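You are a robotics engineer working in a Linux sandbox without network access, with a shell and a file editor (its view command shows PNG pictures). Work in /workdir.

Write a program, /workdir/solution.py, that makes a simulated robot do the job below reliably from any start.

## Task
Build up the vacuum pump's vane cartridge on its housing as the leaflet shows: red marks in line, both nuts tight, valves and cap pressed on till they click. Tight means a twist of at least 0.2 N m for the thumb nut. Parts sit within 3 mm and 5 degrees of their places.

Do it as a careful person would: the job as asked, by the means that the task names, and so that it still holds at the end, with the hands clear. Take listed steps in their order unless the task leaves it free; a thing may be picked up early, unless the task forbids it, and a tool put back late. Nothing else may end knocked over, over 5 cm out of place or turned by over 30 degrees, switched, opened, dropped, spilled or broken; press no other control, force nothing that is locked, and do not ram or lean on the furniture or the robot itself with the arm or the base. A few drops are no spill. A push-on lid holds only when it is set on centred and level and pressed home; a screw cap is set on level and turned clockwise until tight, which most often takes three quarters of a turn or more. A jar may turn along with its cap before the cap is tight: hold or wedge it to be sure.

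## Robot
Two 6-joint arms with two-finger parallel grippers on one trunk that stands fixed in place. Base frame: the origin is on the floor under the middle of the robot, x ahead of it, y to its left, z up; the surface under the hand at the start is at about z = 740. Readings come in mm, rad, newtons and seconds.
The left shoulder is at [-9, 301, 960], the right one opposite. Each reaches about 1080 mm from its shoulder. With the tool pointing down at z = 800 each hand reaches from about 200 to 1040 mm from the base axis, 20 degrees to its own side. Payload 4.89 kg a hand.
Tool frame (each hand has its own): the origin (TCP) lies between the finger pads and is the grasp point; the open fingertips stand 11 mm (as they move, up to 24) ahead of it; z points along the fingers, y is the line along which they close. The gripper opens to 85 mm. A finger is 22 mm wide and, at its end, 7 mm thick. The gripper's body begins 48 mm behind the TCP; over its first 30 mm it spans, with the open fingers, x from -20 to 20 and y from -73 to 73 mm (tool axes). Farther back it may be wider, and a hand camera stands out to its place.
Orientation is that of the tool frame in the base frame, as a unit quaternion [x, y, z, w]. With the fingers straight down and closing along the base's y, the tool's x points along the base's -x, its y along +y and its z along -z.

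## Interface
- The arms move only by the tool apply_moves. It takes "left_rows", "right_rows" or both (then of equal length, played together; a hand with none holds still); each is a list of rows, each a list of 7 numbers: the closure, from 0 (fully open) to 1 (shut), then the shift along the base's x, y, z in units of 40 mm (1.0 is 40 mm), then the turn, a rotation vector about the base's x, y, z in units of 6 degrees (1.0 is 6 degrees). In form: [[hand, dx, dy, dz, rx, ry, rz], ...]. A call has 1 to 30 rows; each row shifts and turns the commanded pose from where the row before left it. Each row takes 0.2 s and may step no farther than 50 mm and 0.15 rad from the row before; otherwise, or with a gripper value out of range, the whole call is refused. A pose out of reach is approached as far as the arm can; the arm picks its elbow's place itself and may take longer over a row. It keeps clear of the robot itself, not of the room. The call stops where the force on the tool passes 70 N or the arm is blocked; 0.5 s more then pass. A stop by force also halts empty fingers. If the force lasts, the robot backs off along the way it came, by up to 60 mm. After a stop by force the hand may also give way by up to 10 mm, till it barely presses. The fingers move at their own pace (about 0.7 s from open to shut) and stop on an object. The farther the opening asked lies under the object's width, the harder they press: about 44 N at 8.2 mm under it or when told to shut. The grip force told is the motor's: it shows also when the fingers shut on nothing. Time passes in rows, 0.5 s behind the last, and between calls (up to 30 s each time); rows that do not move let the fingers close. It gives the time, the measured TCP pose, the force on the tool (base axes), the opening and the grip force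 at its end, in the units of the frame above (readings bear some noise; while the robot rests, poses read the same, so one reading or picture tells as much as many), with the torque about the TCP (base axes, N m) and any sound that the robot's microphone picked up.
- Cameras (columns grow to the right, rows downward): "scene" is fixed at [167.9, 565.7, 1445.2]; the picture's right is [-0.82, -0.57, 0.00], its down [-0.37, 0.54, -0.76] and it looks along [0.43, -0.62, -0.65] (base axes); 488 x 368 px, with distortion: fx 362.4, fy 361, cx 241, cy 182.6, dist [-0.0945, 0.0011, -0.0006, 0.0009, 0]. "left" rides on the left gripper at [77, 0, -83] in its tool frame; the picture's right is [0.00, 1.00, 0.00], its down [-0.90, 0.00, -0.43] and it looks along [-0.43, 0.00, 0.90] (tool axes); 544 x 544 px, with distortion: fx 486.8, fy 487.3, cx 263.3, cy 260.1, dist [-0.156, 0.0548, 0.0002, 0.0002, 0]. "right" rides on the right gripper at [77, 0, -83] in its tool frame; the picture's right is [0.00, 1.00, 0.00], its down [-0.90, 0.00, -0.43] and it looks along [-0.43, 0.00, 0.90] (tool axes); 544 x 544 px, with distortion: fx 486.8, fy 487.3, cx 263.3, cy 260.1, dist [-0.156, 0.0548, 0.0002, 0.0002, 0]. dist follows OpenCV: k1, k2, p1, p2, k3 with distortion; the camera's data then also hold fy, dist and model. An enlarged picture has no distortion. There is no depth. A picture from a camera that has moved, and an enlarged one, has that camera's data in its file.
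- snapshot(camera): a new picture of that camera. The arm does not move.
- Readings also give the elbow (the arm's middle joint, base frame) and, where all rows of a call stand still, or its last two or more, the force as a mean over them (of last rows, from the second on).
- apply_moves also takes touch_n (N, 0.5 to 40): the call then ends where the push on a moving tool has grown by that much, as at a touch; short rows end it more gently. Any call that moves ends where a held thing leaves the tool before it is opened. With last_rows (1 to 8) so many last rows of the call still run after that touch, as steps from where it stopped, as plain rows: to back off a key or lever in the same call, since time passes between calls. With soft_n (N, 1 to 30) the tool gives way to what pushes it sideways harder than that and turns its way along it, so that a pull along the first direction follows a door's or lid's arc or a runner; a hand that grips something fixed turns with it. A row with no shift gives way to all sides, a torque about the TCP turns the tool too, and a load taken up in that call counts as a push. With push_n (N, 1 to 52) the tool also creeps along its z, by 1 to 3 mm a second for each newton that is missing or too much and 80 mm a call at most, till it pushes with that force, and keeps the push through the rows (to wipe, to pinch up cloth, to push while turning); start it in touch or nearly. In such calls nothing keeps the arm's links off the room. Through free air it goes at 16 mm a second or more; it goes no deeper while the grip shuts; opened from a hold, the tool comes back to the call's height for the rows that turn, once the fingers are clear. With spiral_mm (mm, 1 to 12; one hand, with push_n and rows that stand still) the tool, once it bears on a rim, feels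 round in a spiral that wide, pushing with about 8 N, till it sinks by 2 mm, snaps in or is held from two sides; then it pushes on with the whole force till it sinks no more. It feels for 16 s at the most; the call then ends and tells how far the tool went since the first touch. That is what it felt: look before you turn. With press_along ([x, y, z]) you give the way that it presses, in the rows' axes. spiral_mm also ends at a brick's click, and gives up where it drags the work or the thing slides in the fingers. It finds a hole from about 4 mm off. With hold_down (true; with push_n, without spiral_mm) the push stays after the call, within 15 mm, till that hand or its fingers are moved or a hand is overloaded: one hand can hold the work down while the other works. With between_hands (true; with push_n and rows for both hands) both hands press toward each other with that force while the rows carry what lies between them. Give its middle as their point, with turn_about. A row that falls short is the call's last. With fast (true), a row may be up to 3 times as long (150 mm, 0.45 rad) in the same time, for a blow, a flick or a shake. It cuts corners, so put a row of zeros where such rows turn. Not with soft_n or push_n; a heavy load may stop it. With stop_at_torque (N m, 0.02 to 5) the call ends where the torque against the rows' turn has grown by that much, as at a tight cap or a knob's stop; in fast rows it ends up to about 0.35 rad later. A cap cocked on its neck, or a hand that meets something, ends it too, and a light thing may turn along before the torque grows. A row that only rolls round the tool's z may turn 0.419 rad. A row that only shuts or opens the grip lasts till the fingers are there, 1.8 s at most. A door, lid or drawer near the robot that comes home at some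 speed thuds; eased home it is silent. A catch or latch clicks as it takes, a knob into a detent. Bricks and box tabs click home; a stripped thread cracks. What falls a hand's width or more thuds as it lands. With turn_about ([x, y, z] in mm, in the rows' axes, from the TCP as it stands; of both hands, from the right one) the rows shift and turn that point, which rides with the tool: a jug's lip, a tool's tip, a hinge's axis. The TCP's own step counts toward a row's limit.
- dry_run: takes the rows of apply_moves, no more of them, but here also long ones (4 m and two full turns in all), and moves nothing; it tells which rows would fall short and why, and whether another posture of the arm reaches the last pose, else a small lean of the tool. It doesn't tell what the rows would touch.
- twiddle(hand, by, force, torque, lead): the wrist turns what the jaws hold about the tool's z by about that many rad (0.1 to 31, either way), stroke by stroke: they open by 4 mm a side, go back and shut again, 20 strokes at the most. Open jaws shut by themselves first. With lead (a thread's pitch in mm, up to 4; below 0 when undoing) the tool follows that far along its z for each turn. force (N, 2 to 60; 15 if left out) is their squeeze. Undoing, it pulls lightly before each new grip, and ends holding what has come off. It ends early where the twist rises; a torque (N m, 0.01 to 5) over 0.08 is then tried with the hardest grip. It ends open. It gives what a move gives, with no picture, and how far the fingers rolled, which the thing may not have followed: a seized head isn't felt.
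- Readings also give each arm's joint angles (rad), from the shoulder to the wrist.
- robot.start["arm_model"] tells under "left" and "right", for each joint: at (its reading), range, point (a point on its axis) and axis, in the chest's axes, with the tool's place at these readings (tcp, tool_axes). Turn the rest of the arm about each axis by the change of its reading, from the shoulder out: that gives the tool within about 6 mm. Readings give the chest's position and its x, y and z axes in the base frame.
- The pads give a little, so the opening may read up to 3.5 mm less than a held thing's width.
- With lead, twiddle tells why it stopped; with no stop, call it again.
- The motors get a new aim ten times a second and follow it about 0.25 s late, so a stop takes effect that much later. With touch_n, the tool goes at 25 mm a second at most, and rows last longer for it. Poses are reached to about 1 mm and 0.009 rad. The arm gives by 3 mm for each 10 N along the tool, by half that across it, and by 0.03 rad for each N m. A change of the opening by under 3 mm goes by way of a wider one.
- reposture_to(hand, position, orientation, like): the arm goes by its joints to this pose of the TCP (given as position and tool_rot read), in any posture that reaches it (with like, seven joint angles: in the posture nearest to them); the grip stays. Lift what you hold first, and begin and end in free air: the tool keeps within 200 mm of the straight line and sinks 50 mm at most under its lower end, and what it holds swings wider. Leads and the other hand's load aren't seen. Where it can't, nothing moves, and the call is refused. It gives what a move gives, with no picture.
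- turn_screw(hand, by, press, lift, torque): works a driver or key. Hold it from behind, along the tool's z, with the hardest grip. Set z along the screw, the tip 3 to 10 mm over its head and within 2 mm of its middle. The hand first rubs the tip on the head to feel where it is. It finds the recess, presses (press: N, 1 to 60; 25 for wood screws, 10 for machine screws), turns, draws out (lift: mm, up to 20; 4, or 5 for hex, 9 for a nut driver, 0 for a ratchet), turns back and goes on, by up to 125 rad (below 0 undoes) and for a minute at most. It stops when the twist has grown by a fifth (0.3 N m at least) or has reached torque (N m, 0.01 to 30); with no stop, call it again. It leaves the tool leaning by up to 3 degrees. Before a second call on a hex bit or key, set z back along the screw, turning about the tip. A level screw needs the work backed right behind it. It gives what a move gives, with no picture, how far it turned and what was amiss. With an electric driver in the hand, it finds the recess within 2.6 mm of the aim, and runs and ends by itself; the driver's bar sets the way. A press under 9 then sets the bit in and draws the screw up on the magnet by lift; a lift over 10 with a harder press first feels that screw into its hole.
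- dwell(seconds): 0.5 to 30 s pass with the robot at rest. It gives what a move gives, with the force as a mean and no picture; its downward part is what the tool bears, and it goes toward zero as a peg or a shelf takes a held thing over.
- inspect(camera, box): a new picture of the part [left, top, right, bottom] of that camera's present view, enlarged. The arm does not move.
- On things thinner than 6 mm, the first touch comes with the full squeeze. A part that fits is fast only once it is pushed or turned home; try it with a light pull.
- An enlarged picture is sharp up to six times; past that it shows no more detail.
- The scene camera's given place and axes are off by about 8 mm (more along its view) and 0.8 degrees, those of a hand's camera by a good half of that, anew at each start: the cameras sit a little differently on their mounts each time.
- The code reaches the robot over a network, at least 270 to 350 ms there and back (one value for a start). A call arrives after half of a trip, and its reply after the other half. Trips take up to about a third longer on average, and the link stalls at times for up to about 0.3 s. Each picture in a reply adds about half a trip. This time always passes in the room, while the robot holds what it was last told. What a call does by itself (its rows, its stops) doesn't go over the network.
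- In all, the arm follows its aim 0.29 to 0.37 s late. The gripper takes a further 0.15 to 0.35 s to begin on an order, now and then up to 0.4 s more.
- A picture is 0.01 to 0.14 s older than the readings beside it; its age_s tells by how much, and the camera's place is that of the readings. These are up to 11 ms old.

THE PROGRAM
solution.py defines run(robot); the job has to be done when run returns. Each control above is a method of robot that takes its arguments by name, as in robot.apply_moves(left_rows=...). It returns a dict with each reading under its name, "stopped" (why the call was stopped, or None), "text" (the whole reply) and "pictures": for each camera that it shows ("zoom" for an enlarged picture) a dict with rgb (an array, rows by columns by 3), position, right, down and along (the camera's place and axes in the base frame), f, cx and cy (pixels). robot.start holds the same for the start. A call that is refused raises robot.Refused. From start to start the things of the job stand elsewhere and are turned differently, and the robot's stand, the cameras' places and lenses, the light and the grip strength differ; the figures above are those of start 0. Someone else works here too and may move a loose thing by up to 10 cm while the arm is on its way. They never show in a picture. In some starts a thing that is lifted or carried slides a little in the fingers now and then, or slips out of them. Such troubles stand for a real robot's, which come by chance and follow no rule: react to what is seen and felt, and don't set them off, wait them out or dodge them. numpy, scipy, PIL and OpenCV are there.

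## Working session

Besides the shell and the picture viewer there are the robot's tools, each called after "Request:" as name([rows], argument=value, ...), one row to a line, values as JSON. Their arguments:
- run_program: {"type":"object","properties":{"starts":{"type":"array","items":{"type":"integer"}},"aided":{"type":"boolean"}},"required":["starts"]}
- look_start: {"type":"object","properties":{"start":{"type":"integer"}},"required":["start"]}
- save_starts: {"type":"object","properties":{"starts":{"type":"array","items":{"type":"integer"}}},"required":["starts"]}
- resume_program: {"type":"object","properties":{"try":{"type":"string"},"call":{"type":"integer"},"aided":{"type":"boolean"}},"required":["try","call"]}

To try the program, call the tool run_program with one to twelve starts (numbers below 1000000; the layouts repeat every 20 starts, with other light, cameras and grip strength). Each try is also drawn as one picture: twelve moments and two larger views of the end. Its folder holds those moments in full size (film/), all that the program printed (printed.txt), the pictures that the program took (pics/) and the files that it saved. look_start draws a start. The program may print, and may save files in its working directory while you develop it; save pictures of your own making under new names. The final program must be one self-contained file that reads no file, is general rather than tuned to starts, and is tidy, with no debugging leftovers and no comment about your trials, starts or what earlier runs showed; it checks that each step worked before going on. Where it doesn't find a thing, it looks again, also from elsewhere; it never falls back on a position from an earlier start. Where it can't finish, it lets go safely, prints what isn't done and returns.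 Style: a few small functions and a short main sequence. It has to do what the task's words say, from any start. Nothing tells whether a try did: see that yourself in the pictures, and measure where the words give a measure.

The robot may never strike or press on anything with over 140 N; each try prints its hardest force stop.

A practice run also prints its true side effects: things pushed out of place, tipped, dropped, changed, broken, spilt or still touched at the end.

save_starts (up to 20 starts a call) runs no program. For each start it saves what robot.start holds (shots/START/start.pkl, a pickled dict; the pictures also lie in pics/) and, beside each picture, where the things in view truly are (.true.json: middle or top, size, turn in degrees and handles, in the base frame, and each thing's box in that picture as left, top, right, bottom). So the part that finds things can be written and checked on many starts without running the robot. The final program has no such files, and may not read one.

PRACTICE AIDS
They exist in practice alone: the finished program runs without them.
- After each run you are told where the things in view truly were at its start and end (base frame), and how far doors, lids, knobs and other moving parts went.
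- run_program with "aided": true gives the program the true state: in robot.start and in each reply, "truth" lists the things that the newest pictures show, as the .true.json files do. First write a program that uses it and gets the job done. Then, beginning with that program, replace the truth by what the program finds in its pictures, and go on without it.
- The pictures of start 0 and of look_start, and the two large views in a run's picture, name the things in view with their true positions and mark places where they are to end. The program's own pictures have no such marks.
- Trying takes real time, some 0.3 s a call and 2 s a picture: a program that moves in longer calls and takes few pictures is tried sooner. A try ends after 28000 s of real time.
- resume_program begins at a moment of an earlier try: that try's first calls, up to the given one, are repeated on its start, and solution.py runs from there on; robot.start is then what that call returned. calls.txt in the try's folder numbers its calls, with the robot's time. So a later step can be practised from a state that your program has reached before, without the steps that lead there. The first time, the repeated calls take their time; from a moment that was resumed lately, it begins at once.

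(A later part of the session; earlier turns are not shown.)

```bash
cd /workdir && cat src/d_arm.py src/e_plan.py
```

```text
# ---------------------------------------------------------------- the arms

DOWN = pose(pitch=180)
FULL_OPENING = 85.3
PADS = 20 * UP  # where the fingertips hold a part, in the tool's frame
WRIST_BACK, WRIST_INSET, WRIST_LINK, FOREARM_OFFSET, ARM_REACH = 242.0, 134.0, 100.0, 127.0, 812.0
STILL = [0.0] * 6


def tip_ahead(opening):
    """How far the fingertips stand ahead of the TCP; they swing on links as they close."""
    return np.sqrt(57.5 ** 2 - (37 - (FULL_OPENING - opening) / 2) ** 2) - 33.3


def raised(matrix, height):
    return nudged(matrix, height * UP)


def aimed(point, distance, yaw, pitch=0.0, aside=0.0):
    """The tool pose from which the camera looks at a point."""
    return pose(*point, yaw, pitch) @ DOWN @ pose(pitch=-25.5) @ pose(0, aside, -distance, yaw=90) @ inverse(MOUNT)


class Arm:
    def __init__(self, robot, side):
        self.robot, self.side, self.camera = robot, side, Camera()
        self.lens = robot.start["pictures"][side]
        self.outward = 1 if side == "left" else -1
        self.base = np.add(robot.start["arm_model"][side]["point"][0], robot.start["chest position"])
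        self.rest = pose(450, 370 * self.outward, 1080) @ DOWN
        self.opening = FULL_OPENING
        self.latched = False  # whether the part last taken has been heard to click, and not to come off since
        self.housing = None   # the housing's pose as this arm's camera sees it
        self.held = None      # the grip on the part in the fingers
        self.note(robot.start)

    def note(self, reply):
        self.tool = pose(*reply[self.side + "_position"])
        self.tool[:3, :3] = Rotation.from_quat(reply[self.side + "_tool_rot"]).as_matrix()
        self.width = reply[self.side + "_width"]
        for sound in re.findall("snap|click|pop", str(reply.get("heard"))):
            self.latched = sound != "pop"
        return reply

    # ---- what the arm can do

    def wrist(self, tool):
        """The wrist's centre, the way its link points, and the way across the arm's plane."""
        centre = apply(tool, -WRIST_BACK * UP)
        x, y, _ = centre - self.base
        angle = np.arctan2(y, x) + self.outward * np.arcsin(min(1, WRIST_INSET / np.hypot(x, y)))
        across = np.array([-np.sin(angle), np.cos(angle), 0])
        link = np.cross(tool[:3, 2], across)
        return centre, link / np.linalg.norm(link), across

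    def twist(self, tool):
        """How far the last joint is turned from its middle."""
        x, y, _ = self.wrist(tool)[1] @ tool[:3, :3]
        return np.degrees(np.arctan2(-y, -x))

    def joints(self, tool):
        """The middles of the three housings at the end of the forearm."""
        centre, link, across = self.wrist(tool)
        inner = centre - WRIST_LINK * link
        return np.array([centre, inner, inner + self.outward * FOREARM_OFFSET * across])

    def reaches(self, tool):
        """Whether the arm gets to a pose, with its wrist clear of the trunk and of the other hand at its rest."""
        joints = self.joints(tool)
        span = np.sqrt(np.sum((joints[1] - self.base) ** 2) - WRIST_INSET ** 2)
        room = np.linalg.norm([joints[:, :2], joints[:, :2] - self.rest[:2, 3] * [1, -1]], axis=2).min()
        return 140 < span < ARM_REACH and abs(self.twist(tool)) < 160 and room > 210

    # ---- moving

    def rows(self, start, end, pace):
        """Rows along a straight line, turning the way round that the wrist can go."""
        turn = self.twist(end) - self.twist(start)
        turn += wrap(heading(end) - heading(start) - turn)
        lean = turn_between(start, pose(yaw=-turn) @ end)
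        shift = end[:3, 3] - start[:3, 3]
        count = int(max(np.linalg.norm(shift) / pace, np.hypot(turn, np.linalg.norm(lean)) / 8.2)) + 1
        poses = [pose(yaw=turn * k / count) @ nudged(start, 0, lean * k / count) for k in range(count + 1)]
        return [[*shift / count / 40, *turn_between(a, b) / 6] for a, b in zip(poses, poses[1:])]

    def play(self, rows, **options):
        """Run rows; only a guarded move may be stopped, and nothing held may get lost."""
        rows = [[float(v) for v in (1 - self.opening / FULL_OPENING, *row)] for row in rows]
        for first in range(0, len(rows), 30):
            reply = self.note(self.robot.apply_moves(**{self.side + "_rows": rows[first:first + 30]}, **options))
            if self.held and (not self.held.fits(self.width) or "left the tool" in (reply["stopped"] or "")):
                name, self.held = self.held.kind.name, None
                raise Trouble(f"the {name} has left the fingers")
            if reply["stopped"] and not options:
                raise Trouble(f"the {self.side} arm {reply['stopped']}")
            if reply["stopped"]:
                break
        return reply

    def move(self, *poses, pace=45.0, **options):
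        """Go through poses, with a pause at each corner so that it is not cut."""
        rows, start = [], self.tool
        for end in poses:
            if end is poses[-1] or not np.allclose(start, end, rtol=0, atol=[0.02, 0.02, 0.02, 3]):
                rows += self.rows(start, end, pace) + [STILL] * (not options)
                start = end
        return self.play(rows, **options)

    def settle(self, tool, point, tolerance):
        """Correct the pose till a point of the tool's frame stands at its place."""
        for _ in range(4):
            error = apply(tool, point) - apply(self.tool, point)
            askew = np.linalg.norm(turn_between(self.tool, tool)) > 0.55
            if np.linalg.norm(error * [1, 1, 0.5]) < tolerance and not askew:
                break
            self.play(self.rows(self.tool, tool if askew else nudged(self.tool, error), 45))

    def settle_on_ground(self, tool):
        """Set the fingertips down anew till they touch at their place."""
        for _ in range(4):
            if apart(self.tool, tool) > 0.7:
                self.move(raised(tool, 3.5), raised(tool, -2), pace=4, touch_n=5)

    def lower(self, z, touch):
        """Go straight down till the TCP is at a height or the push has grown by touch newtons."""
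        return self.move(raised(self.tool, min(z - self.tool[2, 3], -1.0)), pace=3, touch_n=touch)

    def wiggle(self, centre, radius, twist):
        """Push down lightly while going to and fro across a spot, each time in a new direction."""
        share = np.linspace(0, 1, 29)
        way = radius * np.sin(7 * np.pi * share) * np.exp(1j * np.pi * share)
        path = np.c_[centre[0] + way.real, centre[1] + way.imag, twist * np.sin(4 * np.pi * share)]
        steps = np.diff(path, axis=0, prepend=[[*self.tool[:2, 3], 0]])
        return self.play([[x / 40, y / 40, 0, 0, 0, yaw / 6] for x, y, yaw in steps], push_n=5, press_along=[0, 0, -1])

    def set_fingers(self, opening):
        self.held, self.opening = None, float(np.clip(opening, 0, FULL_OPENING))
        self.play([STILL])

    # ---- looking

    def snapshot(self):
        return self.camera.view(self.robot.snapshot(camera=self.side)["pictures"][self.side], self.tool)

    def close_up(self, point, radius):
        """An enlarged picture of what lies within a radius of a point."""
        lens, local = self.lens, apply(inverse(self.tool @ MOUNT @ self.camera.error), point)
        flat = local[:2] / local[2]
        half = np.clip(lens["f"] * radius / local[2], 46, 270)
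        middle = flat * (1 + lens["dist"][0] * flat @ flat) * lens["f"] + [lens["cx"], lens["cy"]]
        middle = np.clip(middle, half, len(lens["rgb"]) - half)
        reply = self.robot.inspect(camera=self.side, box=[float(v) for v in (*middle - half, *middle + half)])
        return self.camera.view(reply["pictures"]["zoom"], self.tool)


# ---------------------------------------------------------------- planning grips

BODY = np.array([(100.0, 0, -87), (-55, 0, -86), (48, 0, -190), (-48, 0, -190)])
JOINT_BESIDE, JOINT_BELOW = 62.0, 75.0  # the room that the joints at the forearm's end need


@dataclass(eq=False)
class Step:
    """A place for a part, in the housing's frame."""
    kind: Kind
    x: float
    y: float
    z: float
    gates: tuple          # the heights at which the part meets something that guides it
    surface: float = None  # the height that the fingertips must stay over
    finish: str = ""
    period: float = None  # the turn after which the part is right again; 0 for any turn
    gap: float = 5.0      # how far the fingers open to let go

    def __post_init__(self):
        self.surface = self.z if self.surface is None else self.surface
        self.period = self.kind.period if self.period is None else self.period


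def box_points(xs, ys, zs, spacing):
    """Points on the leading face and the two x faces of a box in the tool's frame."""
    x, y, z = (np.linspace(*ends, int(abs(ends[1] - ends[0]) / step) + 2)
               for ends, step in ((xs, spacing), (ys, spacing), (zs, 2 * spacing)))
    return np.vstack([np.stack(np.meshgrid(*axes), -1).reshape(-1, 3) for axes in ((x, y, zs[:1]), (xs, y, z))])


@lru_cache(maxsize=30)
def hand_points(held, opened):
    """The room that the hand takes as its fingers go from one opening to a wider one."""
    tip, inner, outer = tip_ahead(held), held / 2, opened / 2
    spread = 65 + 12 * opened / FULL_OPENING
    finger = np.vstack([box_points((-11, 11), (inner, outer + 7), (tip, tip - 7), 3),
                        box_points((-11, 11), (inner, outer + 12.5), (tip - 6, tip - 41), 4),
                        box_points((-15, 15), (inner, outer + 33), (tip - 41, tip - 60), 4),
                        box_points((-17.5, 17.5), (min(inner, 9), spread), (tip - 63, -51), 5),
                        box_points((-20, 20), (0, spread), (-51, -106), 5)])
    barrel = [outline(r, r, r, 20)[0] + z * UP for r, z in ((38, -106), (45, -140), (48, -190))]
    return np.vstack([finger, finger * [1, -1, 1], *barrel, box_points((40, 100), (-18, 18), (-87, -125), 5),
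                      box_points((-55, -30), (-18, 18), (-86, -125), 5)])


def clearances(arm, tools, points, solids):
    """How much room the hand and the forearm's end have at some poses near one another, up to 6 mm."""
    points, joints = np.array([apply(tool, points) for tool in tools]), np.array([arm.joints(tool) for tool in tools])
    room, lowest, span = np.full(len(tools), 6.0), points[..., 2].min(0), 150 + 3 * max(map(leaning, tools))
    for solid in solids:
        needed = JOINT_BELOW if solid.size[3] < 100 else JOINT_BESIDE
        room = np.minimum(room, distance_from(solid, joints).min(1) - needed)
        if distance_from(solid, apply(tools[0], -20 * UP)) < span:
            room = np.minimum(room, distance_from(solid, points[:, lowest < top_of(solid) + 6]).min(1, initial=6.0))
    return room


def headroom(arm, tool, points, solids):
    """How far over a pose the hand has room enough to move fast."""
    heights = np.arange(0, 130, 10)
    rooms = clearances(arm, [raised(tool, height) for height in heights], points, solids)
    return heights[np.argmax(rooms >= min(4.5, rooms.max() - 1))]


def standing_out(solids, z):
    """The solids that rise over a surface which the hand is not going to pass."""
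    return [solid for solid in solids if top_of(solid) > z + 1]


def in_reach(arm, tool):
    """Whether the arm gets to a pose from above, with its wrist and the hand's body off the bench."""
    lowest = min(apply(tool, BODY)[:, 2].min() - 10, arm.joints(tool)[:, 2].min() - JOINT_BELOW)
    return (lowest > arm.housing[2, 3] - HOUSING_HEIGHT
            and arm.reaches(tool) and arm.reaches(raised(tool, max(0, 890 - tool[2, 3]))))


@dataclass(eq=False)
class Grip:
    """A way to hold a part: its pose in the tool's frame, its width, and the opening round it."""
    kind: Kind
    pose: np.ndarray
    width: float
    opened: float
    turned: "Grip" = None  # the same grip on the part as it is set down, if it is turned on the way

    @property
    def carried(self):
        return self.turned or self

    def tool(self, place):
        return place @ inverse(self.pose)

    def points(self, gap):
        return hand_points(max(0, self.width - 2), self.width + gap)

    def fits(self, width):
        """Whether fingers that stand so wide hold the part; gripped askew, it may swing to its narrow way."""
        return max(1.5, min(self.width, 2 * self.kind.size[1]) - 4) < width < self.width + 2

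    def lift(self, depth):
        """How far over its seat the part is let go, if that lies so deep under a surface."""
        tips = apply(inverse(self.pose), [(x, 0, tip_ahead(self.width)) for x in (-11, 11)])
        return max(0.0, depth + 0.8 - tips[:, 2].min())

    def contact(self):
        """How much of the part's axis, short of its bevelled ends, lies between the pads."""
        kind = self.kind.upright
        heights = np.arange(kind.neck + 1.5, kind.height - (1 if kind.round else 2), 0.25)
        axis = apply(self.pose @ self.kind.turn, np.outer(heights, UP))
        return 0.25 * np.sum((abs(axis[:, 0]) < 11) & (abs(axis[:, 2] - tip_ahead(self.width) + 15) < 15))


def grip_of(kind, yaw, shift, gap, lean, bite):
    a, b, r, height = kind.size
    width = 2 * (r + (a - r) * abs(np.sin(np.radians(yaw))) + (b - r) * abs(np.cos(np.radians(yaw)))) * (bite > 0)
    lowest = (1.2 if height > 6 else 0.3) + 11 * np.sin(np.radians(abs(lean)))
    tips = pose(yaw=yaw) @ pose(shift, 0, max(height - bite, lowest), pitch=lean)
    return Grip(kind, inverse(tips @ DOWN @ pose(z=-tip_ahead(max(0, width - 2)))), width, width + gap)


def plain_grips(kind, exact):
    """Batches of like grips that keep a part as it rests, with their costs; exact ones stand upright."""
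    a, b, r, _ = kind.size
    reach = 7 if r == b else 9 if a < 20 else 18 if exact else 36
    shifts = [0] if kind is NUT and exact else np.linspace(-reach, reach, 19 if exact else 7)
    skews = [0] if exact or a > 20 else [0, 90] if b > 2 else [0, 90, 15, -15, 75, 105, 60, 120]
    ways = [range(0, 360, 15)] if r == b else [(skew, skew + 180) for skew in skews]
    if kind.round and r < b:
        shifts = [0]
    leans = [0] if exact or kind.height < 6 else [0, -12, 12, -22, 22, -30, 30]
    bites = [kind.bite] if exact or kind.righted else [kind.bite, 4.0]
    styles = [(1.8 * abs(shift) / reach + 0.1 * abs(lean) + 0.25 * (13 - gap) + 2 * (bite < kind.bite)
               + 3 * (yaws[0] % 90 > 0), yaws, (shift, gap, lean, bite))
              for yaws in ways for shift in shifts for gap in (13, 8, 5) for lean in leans for bite in bites]
    for cost, yaws, style in sorted(styles, key=lambda style: style[0]):
        yield cost, [grip_of(kind, yaw, *style) for yaw in yaws]


def turning_grip(kind, side, shift, gap, lean):
    """A grip that leans toward the end that is to come up, with the camera on one side or the other."""
    grip = grip_of(kind, 90 - 90 * side, side * shift, gap, side * lean, kind.bite)
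    return replace(grip, turned=replace(grip, kind=kind.righted, pose=grip.pose @ kind.turn @ inverse(kind.righted.turn)))


def turning_grips(kind):
    """Batches of like grips that give a fallen part a quarter turn, with their costs."""
    styles, drop = [], 7 if kind.round else 1.4
    for lean in (35, 42, 49, 55, 61):
        grips = {shift: turning_grip(kind, 1, shift, 0, lean) for shift in np.arange(-12, kind.size[0] + 15, 0.5)}
        worths = {shift: min(grip.contact(), 8) - 0.5 * grip.turned.lift(0) + 0.01 * shift
                  for shift, grip in grips.items() if grip.contact() > 2 and grip.turned.lift(0) < drop}
        if worths:
            shift = max(worths, key=worths.get)
            styles += [(0.25 * (13 - gap) + 0.05 * abs(lean - 45) + 0.4 * (8.6 - worths[shift]), side, shift, gap, lean)
                       for side in (1, -1) for gap in (13, 8, 5)]
    for cost, *style in sorted(styles):
        grip = turning_grip(kind, *style)
        yield cost, [replace(grip, pose=grip.pose @ pose(yaw=spin)) for spin in np.arange(0, 360, kind.period or 15)]


def best_setting(arm, grip, step, seat, solids):
    """Of the ways round that a held part may go to its seat, the roomiest: its room and pose."""
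    seats = [seat @ pose(yaw=turn) for turn in np.arange(0, 360, step.period or 10)]
    tools = {k: grip.tool(raised(seat, grip.lift(step.surface - step.z))) for k, seat in enumerate(seats)}
    tools = {k: tool for k, tool in tools.items() if in_reach(arm, tool)}
    if not tools:
        return -np.inf, None
    solids = standing_out(solids, seat[2, 3] + step.surface - step.z)
    room = clearances(arm, list(tools.values()), grip.points(step.gap), solids)
    best = np.argmax(np.minimum(room, 3) - [0.004 * abs(arm.twist(tool)) for tool in tools.values()])
    return room[best], seats[list(tools)[best]]


def best_grip(arm, part, batches, bench, step, seat):
    """The roomiest grip on a part that has room at the part's next seat too."""
    best, best_worth, settings = None, -np.inf, {}
    near, solids = bench.around(part), bench.obstacles(but=part)
    for cost, grips in batches:
        if 10 - cost < best_worth + 0.5:
            break
        grips = [grip for grip in grips if in_reach(arm, grip.tool(part.pose)) and grip.lift(part.sunk) < 0.6]
        if not grips:
            continue
        tools = [grip.tool(part.pose) for grip in grips]
        rooms = clearances(arm, tools, grips[0].points(grips[0].opened - grips[0].width), near)
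        for grip, tool, room in zip(grips, tools, rooms):
            key = tuple(np.round(grip.carried.pose[:3, 0 if step.period else 2:], 2).flat)
            if room > 1.2 and key not in settings:
                settings[key] = best_setting(arm, grip.carried, step, seat, solids)[0]
            if room > 1.2 and settings[key] > 0.2:
                worth = min(room, 5) + 2 * min(settings[key], 2.5) - cost - 0.004 * abs(arm.twist(tool))
                if worth > best_worth:
                    best, best_worth = grip, worth
    return best


def best_drag(arm, part, solids):
    """Where shut fingertips can bear on a part, and the shift that slides it into the open."""
    solids, border = standing_out(solids, part.pose[2, 3] - rise(part)), surround(part, -1, 0.5)
    level = pose(*apply(part.pose, part.size[3] * UP) - part.size[3] * UP, heading(part.pose))
    shifts = 45 * outline(1, 1, 1, 24)[1]
    paths = border + shifts[:, None, None] * np.linspace(0, 1, 7)[:, None, None]
    room = np.min([distance_outside(solid.size, apply(inverse(solid.pose), paths)).min(2) for solid in solids], axis=0)
    worths = np.minimum(room[:, -1], 70) + 20 * np.minimum(room.min(1) - room[0, 0], 0) - 0.2 * shifts[:, 0]
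    spots = product(*(np.linspace(-1, 1, count) * max(half - 9, 5) for half, count in zip(part.size, (7, 5))))
    tools = (grip_of(part.kind, yaw, 0, 0, lean, 0).tool(level @ pose(*spot, 11 * np.sin(np.radians(abs(lean)))))
             for lean, spot, yaw in product((0, 15, -15), sorted(spots, key=np.linalg.norm), range(0, 360, 15)))
    tools = list(islice((tool for tool in tools if in_reach(arm, tool)
                         and clearances(arm, [tool], hand_points(0, 0), solids)[0] > 1), 40))
    for shift in shifts[np.argsort(-worths)[:4]] if tools else ():
        rooms = np.min([clearances(arm, [nudged(tool, share * shift) for tool in tools], hand_points(0, 0), solids)
                        for share in (0, 0.5, 1)], axis=0)
        best = np.argmax(np.minimum(rooms, 3) - [0.15 * apart(tool, part.pose) for tool in tools])
        if rooms[best] > 1:
            return tools[best], shift
    return None
```

```bash
cd /workdir && cat src/c_bench.py && cat dev/flat.py && cat dev/debug.py && cat build.sh
```

```text
# ---------------------------------------------------------------- the bench

FAMILIES = [[SHORT_STATOR, TALL_STATOR, MIDDLE_PLATE, COVER], [TALL_ROTOR, SHORT_ROTOR],
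            [NUT], [CAP], [SEAL], [VALVE], [TALL_VANE], [COLLAR], [SHORT_VANE]]
LEAFLET_HALF_WIDTH, LEAFLET_LENGTH, LEAFLET_LEAN = 209.0, 320.0, 60.0


def wood_at(views, points):
    """Which points of the bench any picture shows as bare wood."""
    return np.any([(lookup(view.colours["wood"], view.project(points)) > 0)
                   & (apply(inverse(view.pose), points)[..., 2] > 50) for view in views], axis=0)


def find_leaflet(views, floor):
    """The leaflet's foot: the edge of the wide gap in the wood behind the housing."""
    cells = np.dstack([*np.mgrid[-600:600:2.0, 0:400:2.0], np.zeros((600, 200))])
    wood = wood_at(views, apply(floor, cells))
    feet = np.mgrid[-220:220:3.0, 70:220:2.0].reshape(2, -1).T

    def bare(yaw, margin):
        half = LEAFLET_HALF_WIDTH + margin
        border = [(x, -margin, 0) for x in np.linspace(-200, 200, 40)]
        border += [(side * half, y, 0) for side in (-1, 1) for y in range(10, 130, 10)]
        index = np.int32((feet[:, None] + apply(pose(yaw=yaw), border)[:, :2] + [600, 0]) / 2)
        return wood[index[..., 0], index[..., 1].clip(0, 199)].mean(1)

    yaws = np.arange(-15, 15.1, 1.0)
    scores = np.array([bare(yaw, 2) + bare(yaw, 7) - bare(yaw, -2) - bare(yaw, -7) for yaw in yaws])
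    turn, foot = np.unravel_index(scores.argmax(), scores.shape)
    paper = floor @ pose(*feet[foot], yaw=yaws[turn], roll=LEAFLET_LEAN)
    return Solid(paper @ pose(0, LEAFLET_LENGTH / 2, -200), (LEAFLET_HALF_WIDTH, LEAFLET_LENGTH / 2, 0.5, 200))


def find_walls(views, z):
    """The walls stand where the wood ends, ahead of the robot and to its right."""
    cells = np.dstack([*np.mgrid[200:1400:4.0, -900:600:4.0], np.full((300, 375), z)])
    wood = wood_at(views, cells)
    back, right = cells[wood.sum(1) > 25, 0, 0].max(), cells[0, wood.sum(0) > 25, 1].min()
    return [Solid(pose(back + 100, 0, z), (100, 2000, 1, 2000)), Solid(pose(0, right - 100, z), (2000, 100, 1, 2000))]


class Bench:
    """What is known of the bench: its fixtures, the loose parts, other things and what is built."""

    def __init__(self, housing, views):
        self.housing, self.z = housing, housing[2, 3] - HOUSING_HEIGHT
        self.floor = housing @ pose(z=-HOUSING_HEIGHT)
        self.flange = Solid(self.floor, (64, 44, 3, FLANGE_HEIGHT))
        self.leaflet, self.walls = find_leaflet(views, self.floor), find_walls(views, self.z)
        self.rack = self.find_rack(views)
        self.built = [Solid(self.floor, (*PLATE, HOUSING_HEIGHT))]
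        self.rotor = np.eye(4)  # how the top rotor sits in the housing's frame
        self.parts, self.clutter = self.pins(), []
        self.upset = set()      # the kinds that may have fallen over
        self.doubts, self.bumps = [], []  # sightings that did not hold, and what the fingers have met

    def find_rack(self, views):
        racks = []
        for view in sorted(views, key=lambda view: -view.colours["steel"][:360].sum()):
            racks = strongest(racks + detect(view, [RACK], self.z, self.open_pixels(view, [self.leaflet])))
            if racks and racks[0].score > 0.7:
                break
        if not racks:
            raise Trouble("the rack is not in sight")
        return racks[0]

    def pins(self):
        return [Part(DOWEL, self.rack.pose @ pose(x, y, SLEEVE_TOP - SLEEVE_DEPTH), 1.0, SLEEVE_DEPTH) for x, y in SLEEVES]

    def empty_sleeves(self):
        return [pin for pin in self.pins() if not any(overlap(pin, part) for part in self.parts_of(DOWEL))]

    def parts_of(self, kind):
        return [part for part in self.parts if part.kind.upright is kind]

    def sure(self, but=None):
        """The loose parts that have been seen well."""
        return [part for part in self.parts if part is not but and part.score > 0.6]

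    def top(self):
        """The topmost plate of the stack."""
        return [solid for solid in self.built if solid.size[:3] == PLATE][-1]

    def add(self, part):
        self.built.append(part)
        if part.kind is COVER:
            self.built += [post(part.pose, 0, 0, 8.6, 17), *[post(part.pose, x, y, 3, 18.3) for x, y in NIPPLES]]

    def fixtures(self):
        """All that stands fast but the flange and the walls."""
        floor, rack = self.floor, self.rack.pose
        return [self.leaflet, self.rack, Solid(rack, (97, 11, 1, 6)), *[post(rack, x, y, 7, SLEEVE_TOP) for x, y in SLEEVES],
                Solid(self.housing, (5.1, 3.5, 1, SHAFT_TOP)), *[post(self.housing, x, y, 3, STUD_TOP) for x, y in STUDS],
                *[post(floor, x, y, 5.5, FLANGE_HEIGHT + 5) for x in (-56, 56) for y in (-36, 36)], *self.built]

    def obstacles(self, but=None):
        loose = [thing for thing in self.parts + self.clutter if but is None or not overlap(thing, but)]
        return [*self.fixtures(), self.flange, *self.walls, *loose, *self.bumps]

    def around(self, part):
        """What the hand has to keep clear of as it takes a part."""
        if part.tilted:
            return [*self.obstacles(but=part), Solid(raised(self.floor, -1), (2000, 2000, 1, 0))]
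        return standing_out(self.obstacles(but=part), part.pose[2, 3] + part.sunk)

    def free_spots(self, kind, but=None):
        """The most open spot in front of the housing on each side, in the housing's frame."""
        solids, best = self.obstacles(but), []
        for side in (1, -1):
            spots = np.array([(side * x, y, 0) for x in range(0, 250, 15) for y in range(-300, -90, 15)], float)
            room = np.min([distance_outside(solid.size, apply(inverse(solid.pose) @ self.floor, spots))
                           for solid in solids], axis=0) - kind.size[0]
            worths = np.minimum(room, 70) - 0.03 * np.linalg.norm(spots, axis=1)
            best.append((worths.max(), *spots[worths.argmax(), :2]))
        return [(x, y) for _, x, y in sorted(best, reverse=True)]

    def open_pixels(self, view, solids):
        """The pixels near bare wood that these solids do not cover."""
        reach = 45 * view.pixels_per_mm(view.on_plane(view.centre[None], self.z)[0])
        near = cv2.distanceTransform(np.uint8(~view.colours["wood"]), cv2.DIST_L2, 3) < reach
        return near & view.clear & ~silhouettes(view, solids + self.walls, self.z, 2)

    def visible(self, part, tool):
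        """The share of a part that the camera sees past other things from a tool pose."""
        points = np.vstack([surround(part, -1, z, 8) for z in (part.sunk + 2, part.size[3])])
        rays = points + np.linspace(0.02, 1, 40)[:, None, None] * ((tool @ MOUNT)[:3, 3] - points)
        room = np.min([distance_from(solid, rays).min(0) for solid in self.obstacles(but=part)], axis=0)
        local = apply(inverse(tool @ MOUNT), points)
        return np.mean((room > 0) & (abs(local[:, :2]).max(1) < 0.5 * local[:, 2]))

    def doubted(self, kind, spot):
        """Whether a close look has twice failed to show a kind at a spot."""
        return sum(other is kind.upright and np.linalg.norm((at - spot)[:2]) < 12 for other, at in self.doubts) > 1

    def forget(self, part, doubt=False):
        self.parts = [other for other in self.parts if other is not part]
        if doubt:
            self.doubts.append((part.kind.upright, part.middle))

    def keep(self, found, certain=False):
        found = [part for part in found if certain or not self.doubted(part.kind, part.middle)]
        self.parts = strongest(found + [part for part in self.parts if part.score > 0.25])

    def observe(self, view, wanted):
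        """Bring the loose things up to date with one picture."""
        perched = [part for part in self.parts if part.pose[2, 3] > self.z + 5]
        free = self.open_pixels(view, [*self.fixtures(), self.flange, *perched])
        for part in self.parts:
            if view.takes_in(part) and view.share(free, surround(part, -1, part.size[3])) > 0.8:
                part.score *= 0.85 * (view.share(view.colours["wood"], surround(part, -1, part.size[3])) < 0.5)
        found = []
        for family in FAMILIES:
            kinds = [kind for kind in family if kind in wanted]
            new = detect(view, kinds, self.z, free) if kinds else []
            if family[0].colour != "black":
                free &= ~silhouettes(view, new, self.z, 1.5)
            found += [part for part in new if not any(overlap(part, solid) for solid in (self.flange, self.rack))]
        self.keep(found + self.racked_vanes(view) * (TALL_VANE in wanted))
        self.note_clutter(view, free)

    def racked_vanes(self, view):
        slots = [Part(TALL_VANE, self.rack.pose @ pose(x, y, RACK_HEIGHT - SLOT_DEPTH), 0.9, SLOT_DEPTH) for x, y in SLOTS]
        return [vane for vane in slots if view.takes_in(vane)
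                and view.share(view.colours["brown"], np.vstack([surround(vane, -1.5, z) for z in (12, 21)])) > 0.2]

    def racked_pins(self, view):
        return [pin for pin in self.empty_sleeves() if refind(view, DOWEL.above(48), pin.pose, 3).score > 0.42]

    def note_clutter(self, view, free):
        """Keep as an obstacle whatever else lies on the wood."""
        scale = view.pixels_per_mm(view.on_plane(view.centre[None], self.z)[0])
        rest = free & ~view.colours["wood"] & ~silhouettes(view, [*self.fixtures(), self.flange, *self.parts], self.z, 5)
        rest = cv2.morphologyEx(np.uint8(rest), cv2.MORPH_OPEN, np.ones((int(3 * scale) + 1,) * 2))
        self.clutter = [thing for thing in self.clutter if not view.takes_in(thing)]
        for contour in cv2.findContours(rest, cv2.RETR_EXTERNAL, cv2.CHAIN_APPROX_SIMPLE)[0]:
            (x, y), (length, width), yaw = cv2.minAreaRect(np.float32(view.on_plane(contour[:, 0], self.z)[:, :2]))
            thing = Solid(pose(x, y, self.z, yaw), (length / 2, width / 2, 1, min(60, 1.5 * min(length, width))))
            if (max(length, width) < 120 and x > self.housing[0, 3] - 430
                    and view.share(view.colours["wood"], surround(thing, 4, 0)) > 0.6):
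                self.clutter.append(thing)

    def evidence(self, view, kind, but=None):
        """How much each pixel of a picture speaks for a lost part or, below 0, against it."""
        loose, fixed = self.sure(but), [*self.fixtures(), self.flange]
        red_marks = post(self.floor, 0, -PLATE[1], 7, top_of(self.top()) - self.z)
        alike = [self.leaflet, *self.walls, *loose, red_marks, *[part for part in self.built if part.size[:3] != PLATE]]
        alike += [thing for thing in self.clutter if min(thing.size[:2]) > kind.size[0] + 12]
        alike += {"steel": fixed, "black": fixed, "blue": [self.flange, self.built[0]]}.get(kind.colour, [])
        shows = cv2.morphologyEx(np.uint8(view.colours[kind.colour]), cv2.MORPH_CLOSE, np.ones((5, 5))) > 0
        bare = view.colours["wood"] & ~silhouettes(view, fixed + loose, self.z, 1)
        return np.float32(np.where(shows & ~silhouettes(view, alike, self.z, 2), 1, -0.4 * bare))

    def clues(self, view, kind):
        """The spots where a picture shows a patch of a part's colour that nothing known accounts for."""
        patches = cv2.morphologyEx(np.uint8(self.evidence(view, kind) > 0), cv2.MORPH_OPEN, np.ones((3, 3)))
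        _, _, stats, pixels = cv2.connectedComponentsWithStats(patches)
        supports, found = [self.flange, self.rack, self.top()], []
        for area, pixel in zip(stats[1:, cv2.CC_STAT_AREA], pixels[1:]):
            ray = view.on_plane(np.tile(pixel, (24, 1)), self.z + np.arange(120, 0, -5)[:, None])
            hits = np.min([distance_from(support, ray - 5 * UP) for support in supports], axis=0) < 0
            spot = ray[hits.argmax() if hits.any() else -1]
            share = area / view.pixels_per_mm(spot) ** 2 / (2 * kind.size[0] * kind.height)
            if 0.1 < share < 6 and spot[1] < 380 and spot[0] > self.housing[0, 3] - 440 and not self.doubted(kind, spot):
                found.append((abs(np.log(share)), spot))
        return [spot for _, spot in sorted(found, key=lambda entry: entry[0])[:4]]

    def ground(self, spot, but=None):
        """A function that gives the height of the bench, or of what stands on it, under points near a spot."""
        corner = spot[:2] - 150
        cells = np.dstack([*np.mgrid[:300, :300][::-1], np.zeros((300, 300))]) + [*corner, 0]
        heights = np.full((300, 300), self.z, np.float32)
        for solid in [*self.fixtures(), self.flange, *self.sure(but)]:
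            if leaning(solid.pose) < 4 and distance_from(solid, spot) < 150:
                covered = distance_outside(solid.size, apply(inverse(solid.pose), cells)) < -1.5
                heights[covered] = heights[covered].clip(top_of(solid))
        return lambda points: cv2.remap(heights, np.float32(points[..., :2] - corner), None, cv2.INTER_NEAREST,
                                        borderMode=cv2.BORDER_REPLICATE)

    def make_out(self, views, kind, spot, radius, but=None):
        """The best match for a part near a spot, however it may lie there."""
        evidence = [self.evidence(view, kind, but) for view in views]
        part = find_fallen(views, evidence, kind, spot, radius, self.ground(spot, but))
        return replace(part, score=part.score * (part.pose[2, 3] > self.z - 3))

    def search_top(self, view, support, kinds):
        """Look for small parts that rest on the flange, the rack or the stack."""
        z = top_of(support)
        layer = Solid(raised(support.pose, support.size[3]), (*support.size[:3], 16))
        free = view.clear & silhouettes(view, [layer], z, 6) & ~silhouettes(view, standing_out(self.fixtures(), z), z, 0)
        self.keep([part for kind in kinds if kind.size[1] < 20 for part in detect(view, [kind], z, free, 12)
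                   if part.score > 0.56 and distance_from(support, raised(part.pose, -9)[:3, 3]) < -1.5])

    def watch_rotor(self, view, housing):
        """Note how the top rotor sits, as long as it is in sight."""
        rotors = [part for part in self.built if isinstance(part, Part) and part.kind in (TALL_ROTOR, SHORT_ROTOR)]
        if rotors and top_of(rotors[-1]) > top_of(self.top()) - 2:
            seat = housing @ inverse(self.housing) @ rotors[-1].pose
            seen = fit([view], rotors[-1].kind.above(12), seat, (0.4, 0.4, 0, 0, 0, 4), 1.5)
            self.rotor = inverse(seat) @ seen.pose if seen.score > 0.4 else np.eye(4)

# ---- dev only: lay a short vane flat again and again, and stand it up
_RESULTS = []
def _run(robot):
    job = Job(robot); job.explore(); checkpoint(job)
    rng = np.random.default_rng(int(robot.start["left_position"][0] * 10))
    step = STEPS[8]; job.bench.upset.add(SHORT_VANE); job.combed.add(SHORT_VANE)
    near = lambda: min(job.bench.parts_of(SHORT_VANE), key=lambda p: apart(p.pose, job.arm.tool))
    _locate = job.locate
    part = max(job.bench.parts_of(SHORT_VANE), key=lambda p: p.score - abs(p.pose[0, 3] - 550) / 500)
    job.bench.parts = [p for p in job.bench.parts if p.kind is not SHORT_VANE or p is part]
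    job.todo = [s for s in job.todo if s.kind is not SHORT_VANE or s is step]
    while _T[0] < 1000:
        try:
            part = job.examine(job.locate(SHORT_VANE), 8)
            if part is None: continue
            if part.kind is SHORT_VANE and not part.tilted:
                _RESULTS.append("up")
                for goal, arm in product(job.asides(SHORT_VANE, part), job.arms):
                    if grip := best_grip(arm, part, plain_grips(SHORT_VANE, True), job.bench, goal, job.seat(arm, goal)): break
                job.use(arm); job.pick(part, grip)
                goal = replace(goal, x=goal.x + rng.uniform(-25, 25), y=goal.y + rng.uniform(-25, 25))
                for _ in range(30):
                    place = job.seat(arm, goal) @ pose(z=4, yaw=rng.uniform(0, 360), roll=17)
                    if in_reach(arm, arm.held.tool(place)): break
                tool = arm.held.tool(place)
                job.approach(job.above(tool)); arm.move(raised(tool, 15)); arm.move(tool, pace=4, touch_n=5); arm.set_fingers(40)
                arm.move(job.above(arm.tool)); job.site = place
                job.examine(Part(SHORT_VANE, pose(*place[:2, 3], job.bench.z)), 20)
            else:
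                arm, grip, goal = job.plan(part, step)
                tag = f"h{part.kind.height:.0f}{'turn' if grip and grip.turned else 'plain'}{leaning(grip.pose) if grip else -1:.0f}"
                _RESULTS.append(tag)
                if not grip: break
                job.use(arm); job.site = part.pose; job.pick(part, grip); job.put(goal)
        except Trouble as t:
            print(t); _RESULTS.append("LOST" if "left" in str(t) else "MISS" if "missed" in str(t) else "OTHER"); job.recover(step)
    job.withdraw()
_outer = run
def run(robot):
    _outer(robot); print("RESULTS", " ".join(_RESULTS))


# ---- dev only
import pickle, time, re, traceback, sys, base64, zlib
np.set_printoptions(precision=2, suppress=True, linewidth=200)
_N, _CALLS, _T, _SPY = [0], [0], [0.0], []
_KINDS = [SEAL, TALL_ROTOR, SHORT_ROTOR, TALL_STATOR, SHORT_STATOR, TALL_VANE, SHORT_VANE, MIDDLE_PLATE, COVER, DOWEL, COLLAR, NUT, CAP, VALVE, HOUSING, RACK]
_KINDS += [f for k in _KINDS for f in FALLEN.get(k, [])]
def _kid(kind): return next(i for i, k in enumerate(_KINDS) if k.name == kind.name and k.size == kind.size and np.allclose(k.turn, kind.turn))
def say(*words, view=None, parts=(), views=(), ctx=None):
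    tag = ""
    if ctx:
        job, part, radius = ctx; tag = f"[e{_CALLS[0]}]"
        pickle.dump(dict(bench={k: _pack(v) for k, v in vars(job.bench).items()}, part=_pack(part), index=next((i for i, p in enumerate(job.bench.parts) if p is part), None), radius=radius, seen=_pack(parts[0]), truth=_SPY[0].truth,
                         views=[(v.picture, v.camera.error, v.camera.scale, v.camera.offset, v.camera.wood) for v in views]), open(f"e{_CALLS[0]:04d}.pkl", "wb"))
        tag += " T:" + str([(t["centre"], t.get("tilt")) for t in _SPY[0].truth or [] if t["name"] == words[1]])
    if view is not None:
        _N[0] += 1; tag = f"[v{_N[0]}]"
        im = view.rgb[..., ::-1].copy()
        for p in (parts if words[0] == "search" else parts[:1]):
            e = moved(p.kind.edges, p.pose); e = e[showing(e, view.pose[:3, 3])]
            for u in view.project(e[:, 0]):
                if abs(u).max() < 2000: cv2.circle(im, (int(u[0] * 8), int(u[1] * 8)), 6, (0, 255, 0), -1, cv2.LINE_AA, 3)
        cv2.imwrite(f"v{_N[0]:03d}.jpg", im)
        pickle.dump((words[0], view.picture, view.camera.error, view.camera.scale, view.camera.offset, view.camera.wood, [(_kid(p.kind), p.pose, p.score) for p in parts], _SPY[0].truth), open(f"v{_N[0]:03d}.pkl", "wb"))
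        if _SPY[0].truth and words[0] in ("check", "search"):
            tag += " T:" + str([(t["centre"], t.get("tilt")) for t in _SPY[0].truth if t["name"] == words[1]])
    print(f"c{_CALLS[0]} {_T[0]:.0f}s", *[f"{w:.2f}" if isinstance(w, float) else w for w in words], tag, flush=True)
_view_init = View.__init__
def _init(self, picture, camera):
    _view_init(self, picture, camera); self.picture = dict(picture)
View.__init__ = _init
def _pack(x):
    if isinstance(x, Part): return ("P", _kid(x.kind), x.pose, float(x.score), x.sunk)
    if isinstance(x, Solid): return ("S", x.pose, x.size)
    if isinstance(x, Grip): return ("G", _kid(x.kind), x.pose, x.width, x.opened)
    if isinstance(x, set): return ("K", [_kid(k) for k in x])
    if isinstance(x, list): return [_pack(v) for v in x]
    if isinstance(x, tuple) and isinstance(x[0], Kind): return ("D", _kid(x[0]), x[1])
    return x
def _unpack(x):
    if isinstance(x, list): return [_unpack(v) for v in x]
    if isinstance(x, tuple) and isinstance(x[0], str):
        return {"P": lambda k, *r: Part(_KINDS[k], *r), "S": Solid, "G": lambda k, *r: Grip(_KINDS[k], *r), "D": lambda k, at: (_KINDS[k], at), "K": lambda l: {_KINDS[k] for k in l}}[x[0]](*x[1:])
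    return x
def checkpoint(job):
    state = dict(bench={k: _pack(v) for k, v in vars(job.bench).items()}, todo=len(job.todo), arm=job.arms.index(job.arm),
                 arms=[(dict(vars(a.camera)), a.housing, a.opening, _pack(a.held), {k: (v if k != "rgb" else [0] * len(v)) for k, v in a.lens.items()}, a.base) for a in job.arms])
    pickle.dump(state, open(f"state_{_CALLS[0]:04d}.pkl", "wb"))
    if job.todo and not job.arm.held: say("== step", len(STEPS) - len(job.todo), job.todo[0].kind.name)
def restore(job, state):
    job.bench = Bench.__new__(Bench); vars(job.bench).update({k: _unpack(v) for k, v in state["bench"].items()})
    job.todo, job.arm = STEPS[len(STEPS) - state["todo"]:], job.arms[state["arm"]]
    for a, (cam, a.housing, a.opening, held, a.lens, a.base) in zip(job.arms, state["arms"]):
        vars(a.camera).update(cam); a.camera.offset = np.r_[a.camera.offset, 0, 0, 0][:6]; a.held = _unpack(held)
class _Spy:
    def __init__(s, robot): s.r = robot; s.start = robot.start; s.Refused = robot.Refused; s.truth = None; _SPY.append(s)
    def __getattr__(s, name):
        def call(**a):
            _CALLS[0] += 1
            r = getattr(s.r, name)(**a)
            _T[0] = r.get("t", _T[0])
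            heard = [(k, v) for k, v in r.items() if "sound" in k or "heard" in k]
            if (r.get("stopped") and "as much as was asked" not in r["stopped"]) or heard: say("  !", name, (r.get("stopped") or "")[:110], heard)
            if r.get("truth"): s.truth = r["truth"]
            return r
        return call
_calibrate, _NCAL = calibrate, [0]
def calibrate(views, *rest):
    _NCAL[0] += 1
    pickle.dump(([(v.picture, v.camera.offset) for v in views], rest), open(f"cal{_NCAL[0]}.pkl", "wb"))
    return _calibrate(views, *rest)
STATE = None
_run = run
def run(robot):
    t = time.process_time()
    if STATE:
        robot.start["pictures"] = {"left": None, "right": None}
        def explore(job): restore(job, pickle.loads(zlib.decompress(base64.b64decode(STATE)))); resumed(job)
        Job.explore = explore
    try: _run(_Spy(robot))
    except Exception: traceback.print_exc(file=sys.stdout)
    say("cpu", time.process_time() - t)
    print("." * 2500)
def resumed(job): pass
#!/bin/sh
cd /workdir; cat src/*.py > solution.py
if [ "$1" = final ]; then sed -i -E '/^ *(say|checkpoint)\(/d' solution.py; else cat dev/debug.py >> solution.py; fi
[ "$1" = drop ] && cat dev/harness.py >> solution.py
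[ "$1" = stress ] && cat dev/stress.py >> solution.py
python3 -c "exec(open('solution.py').read())"
```

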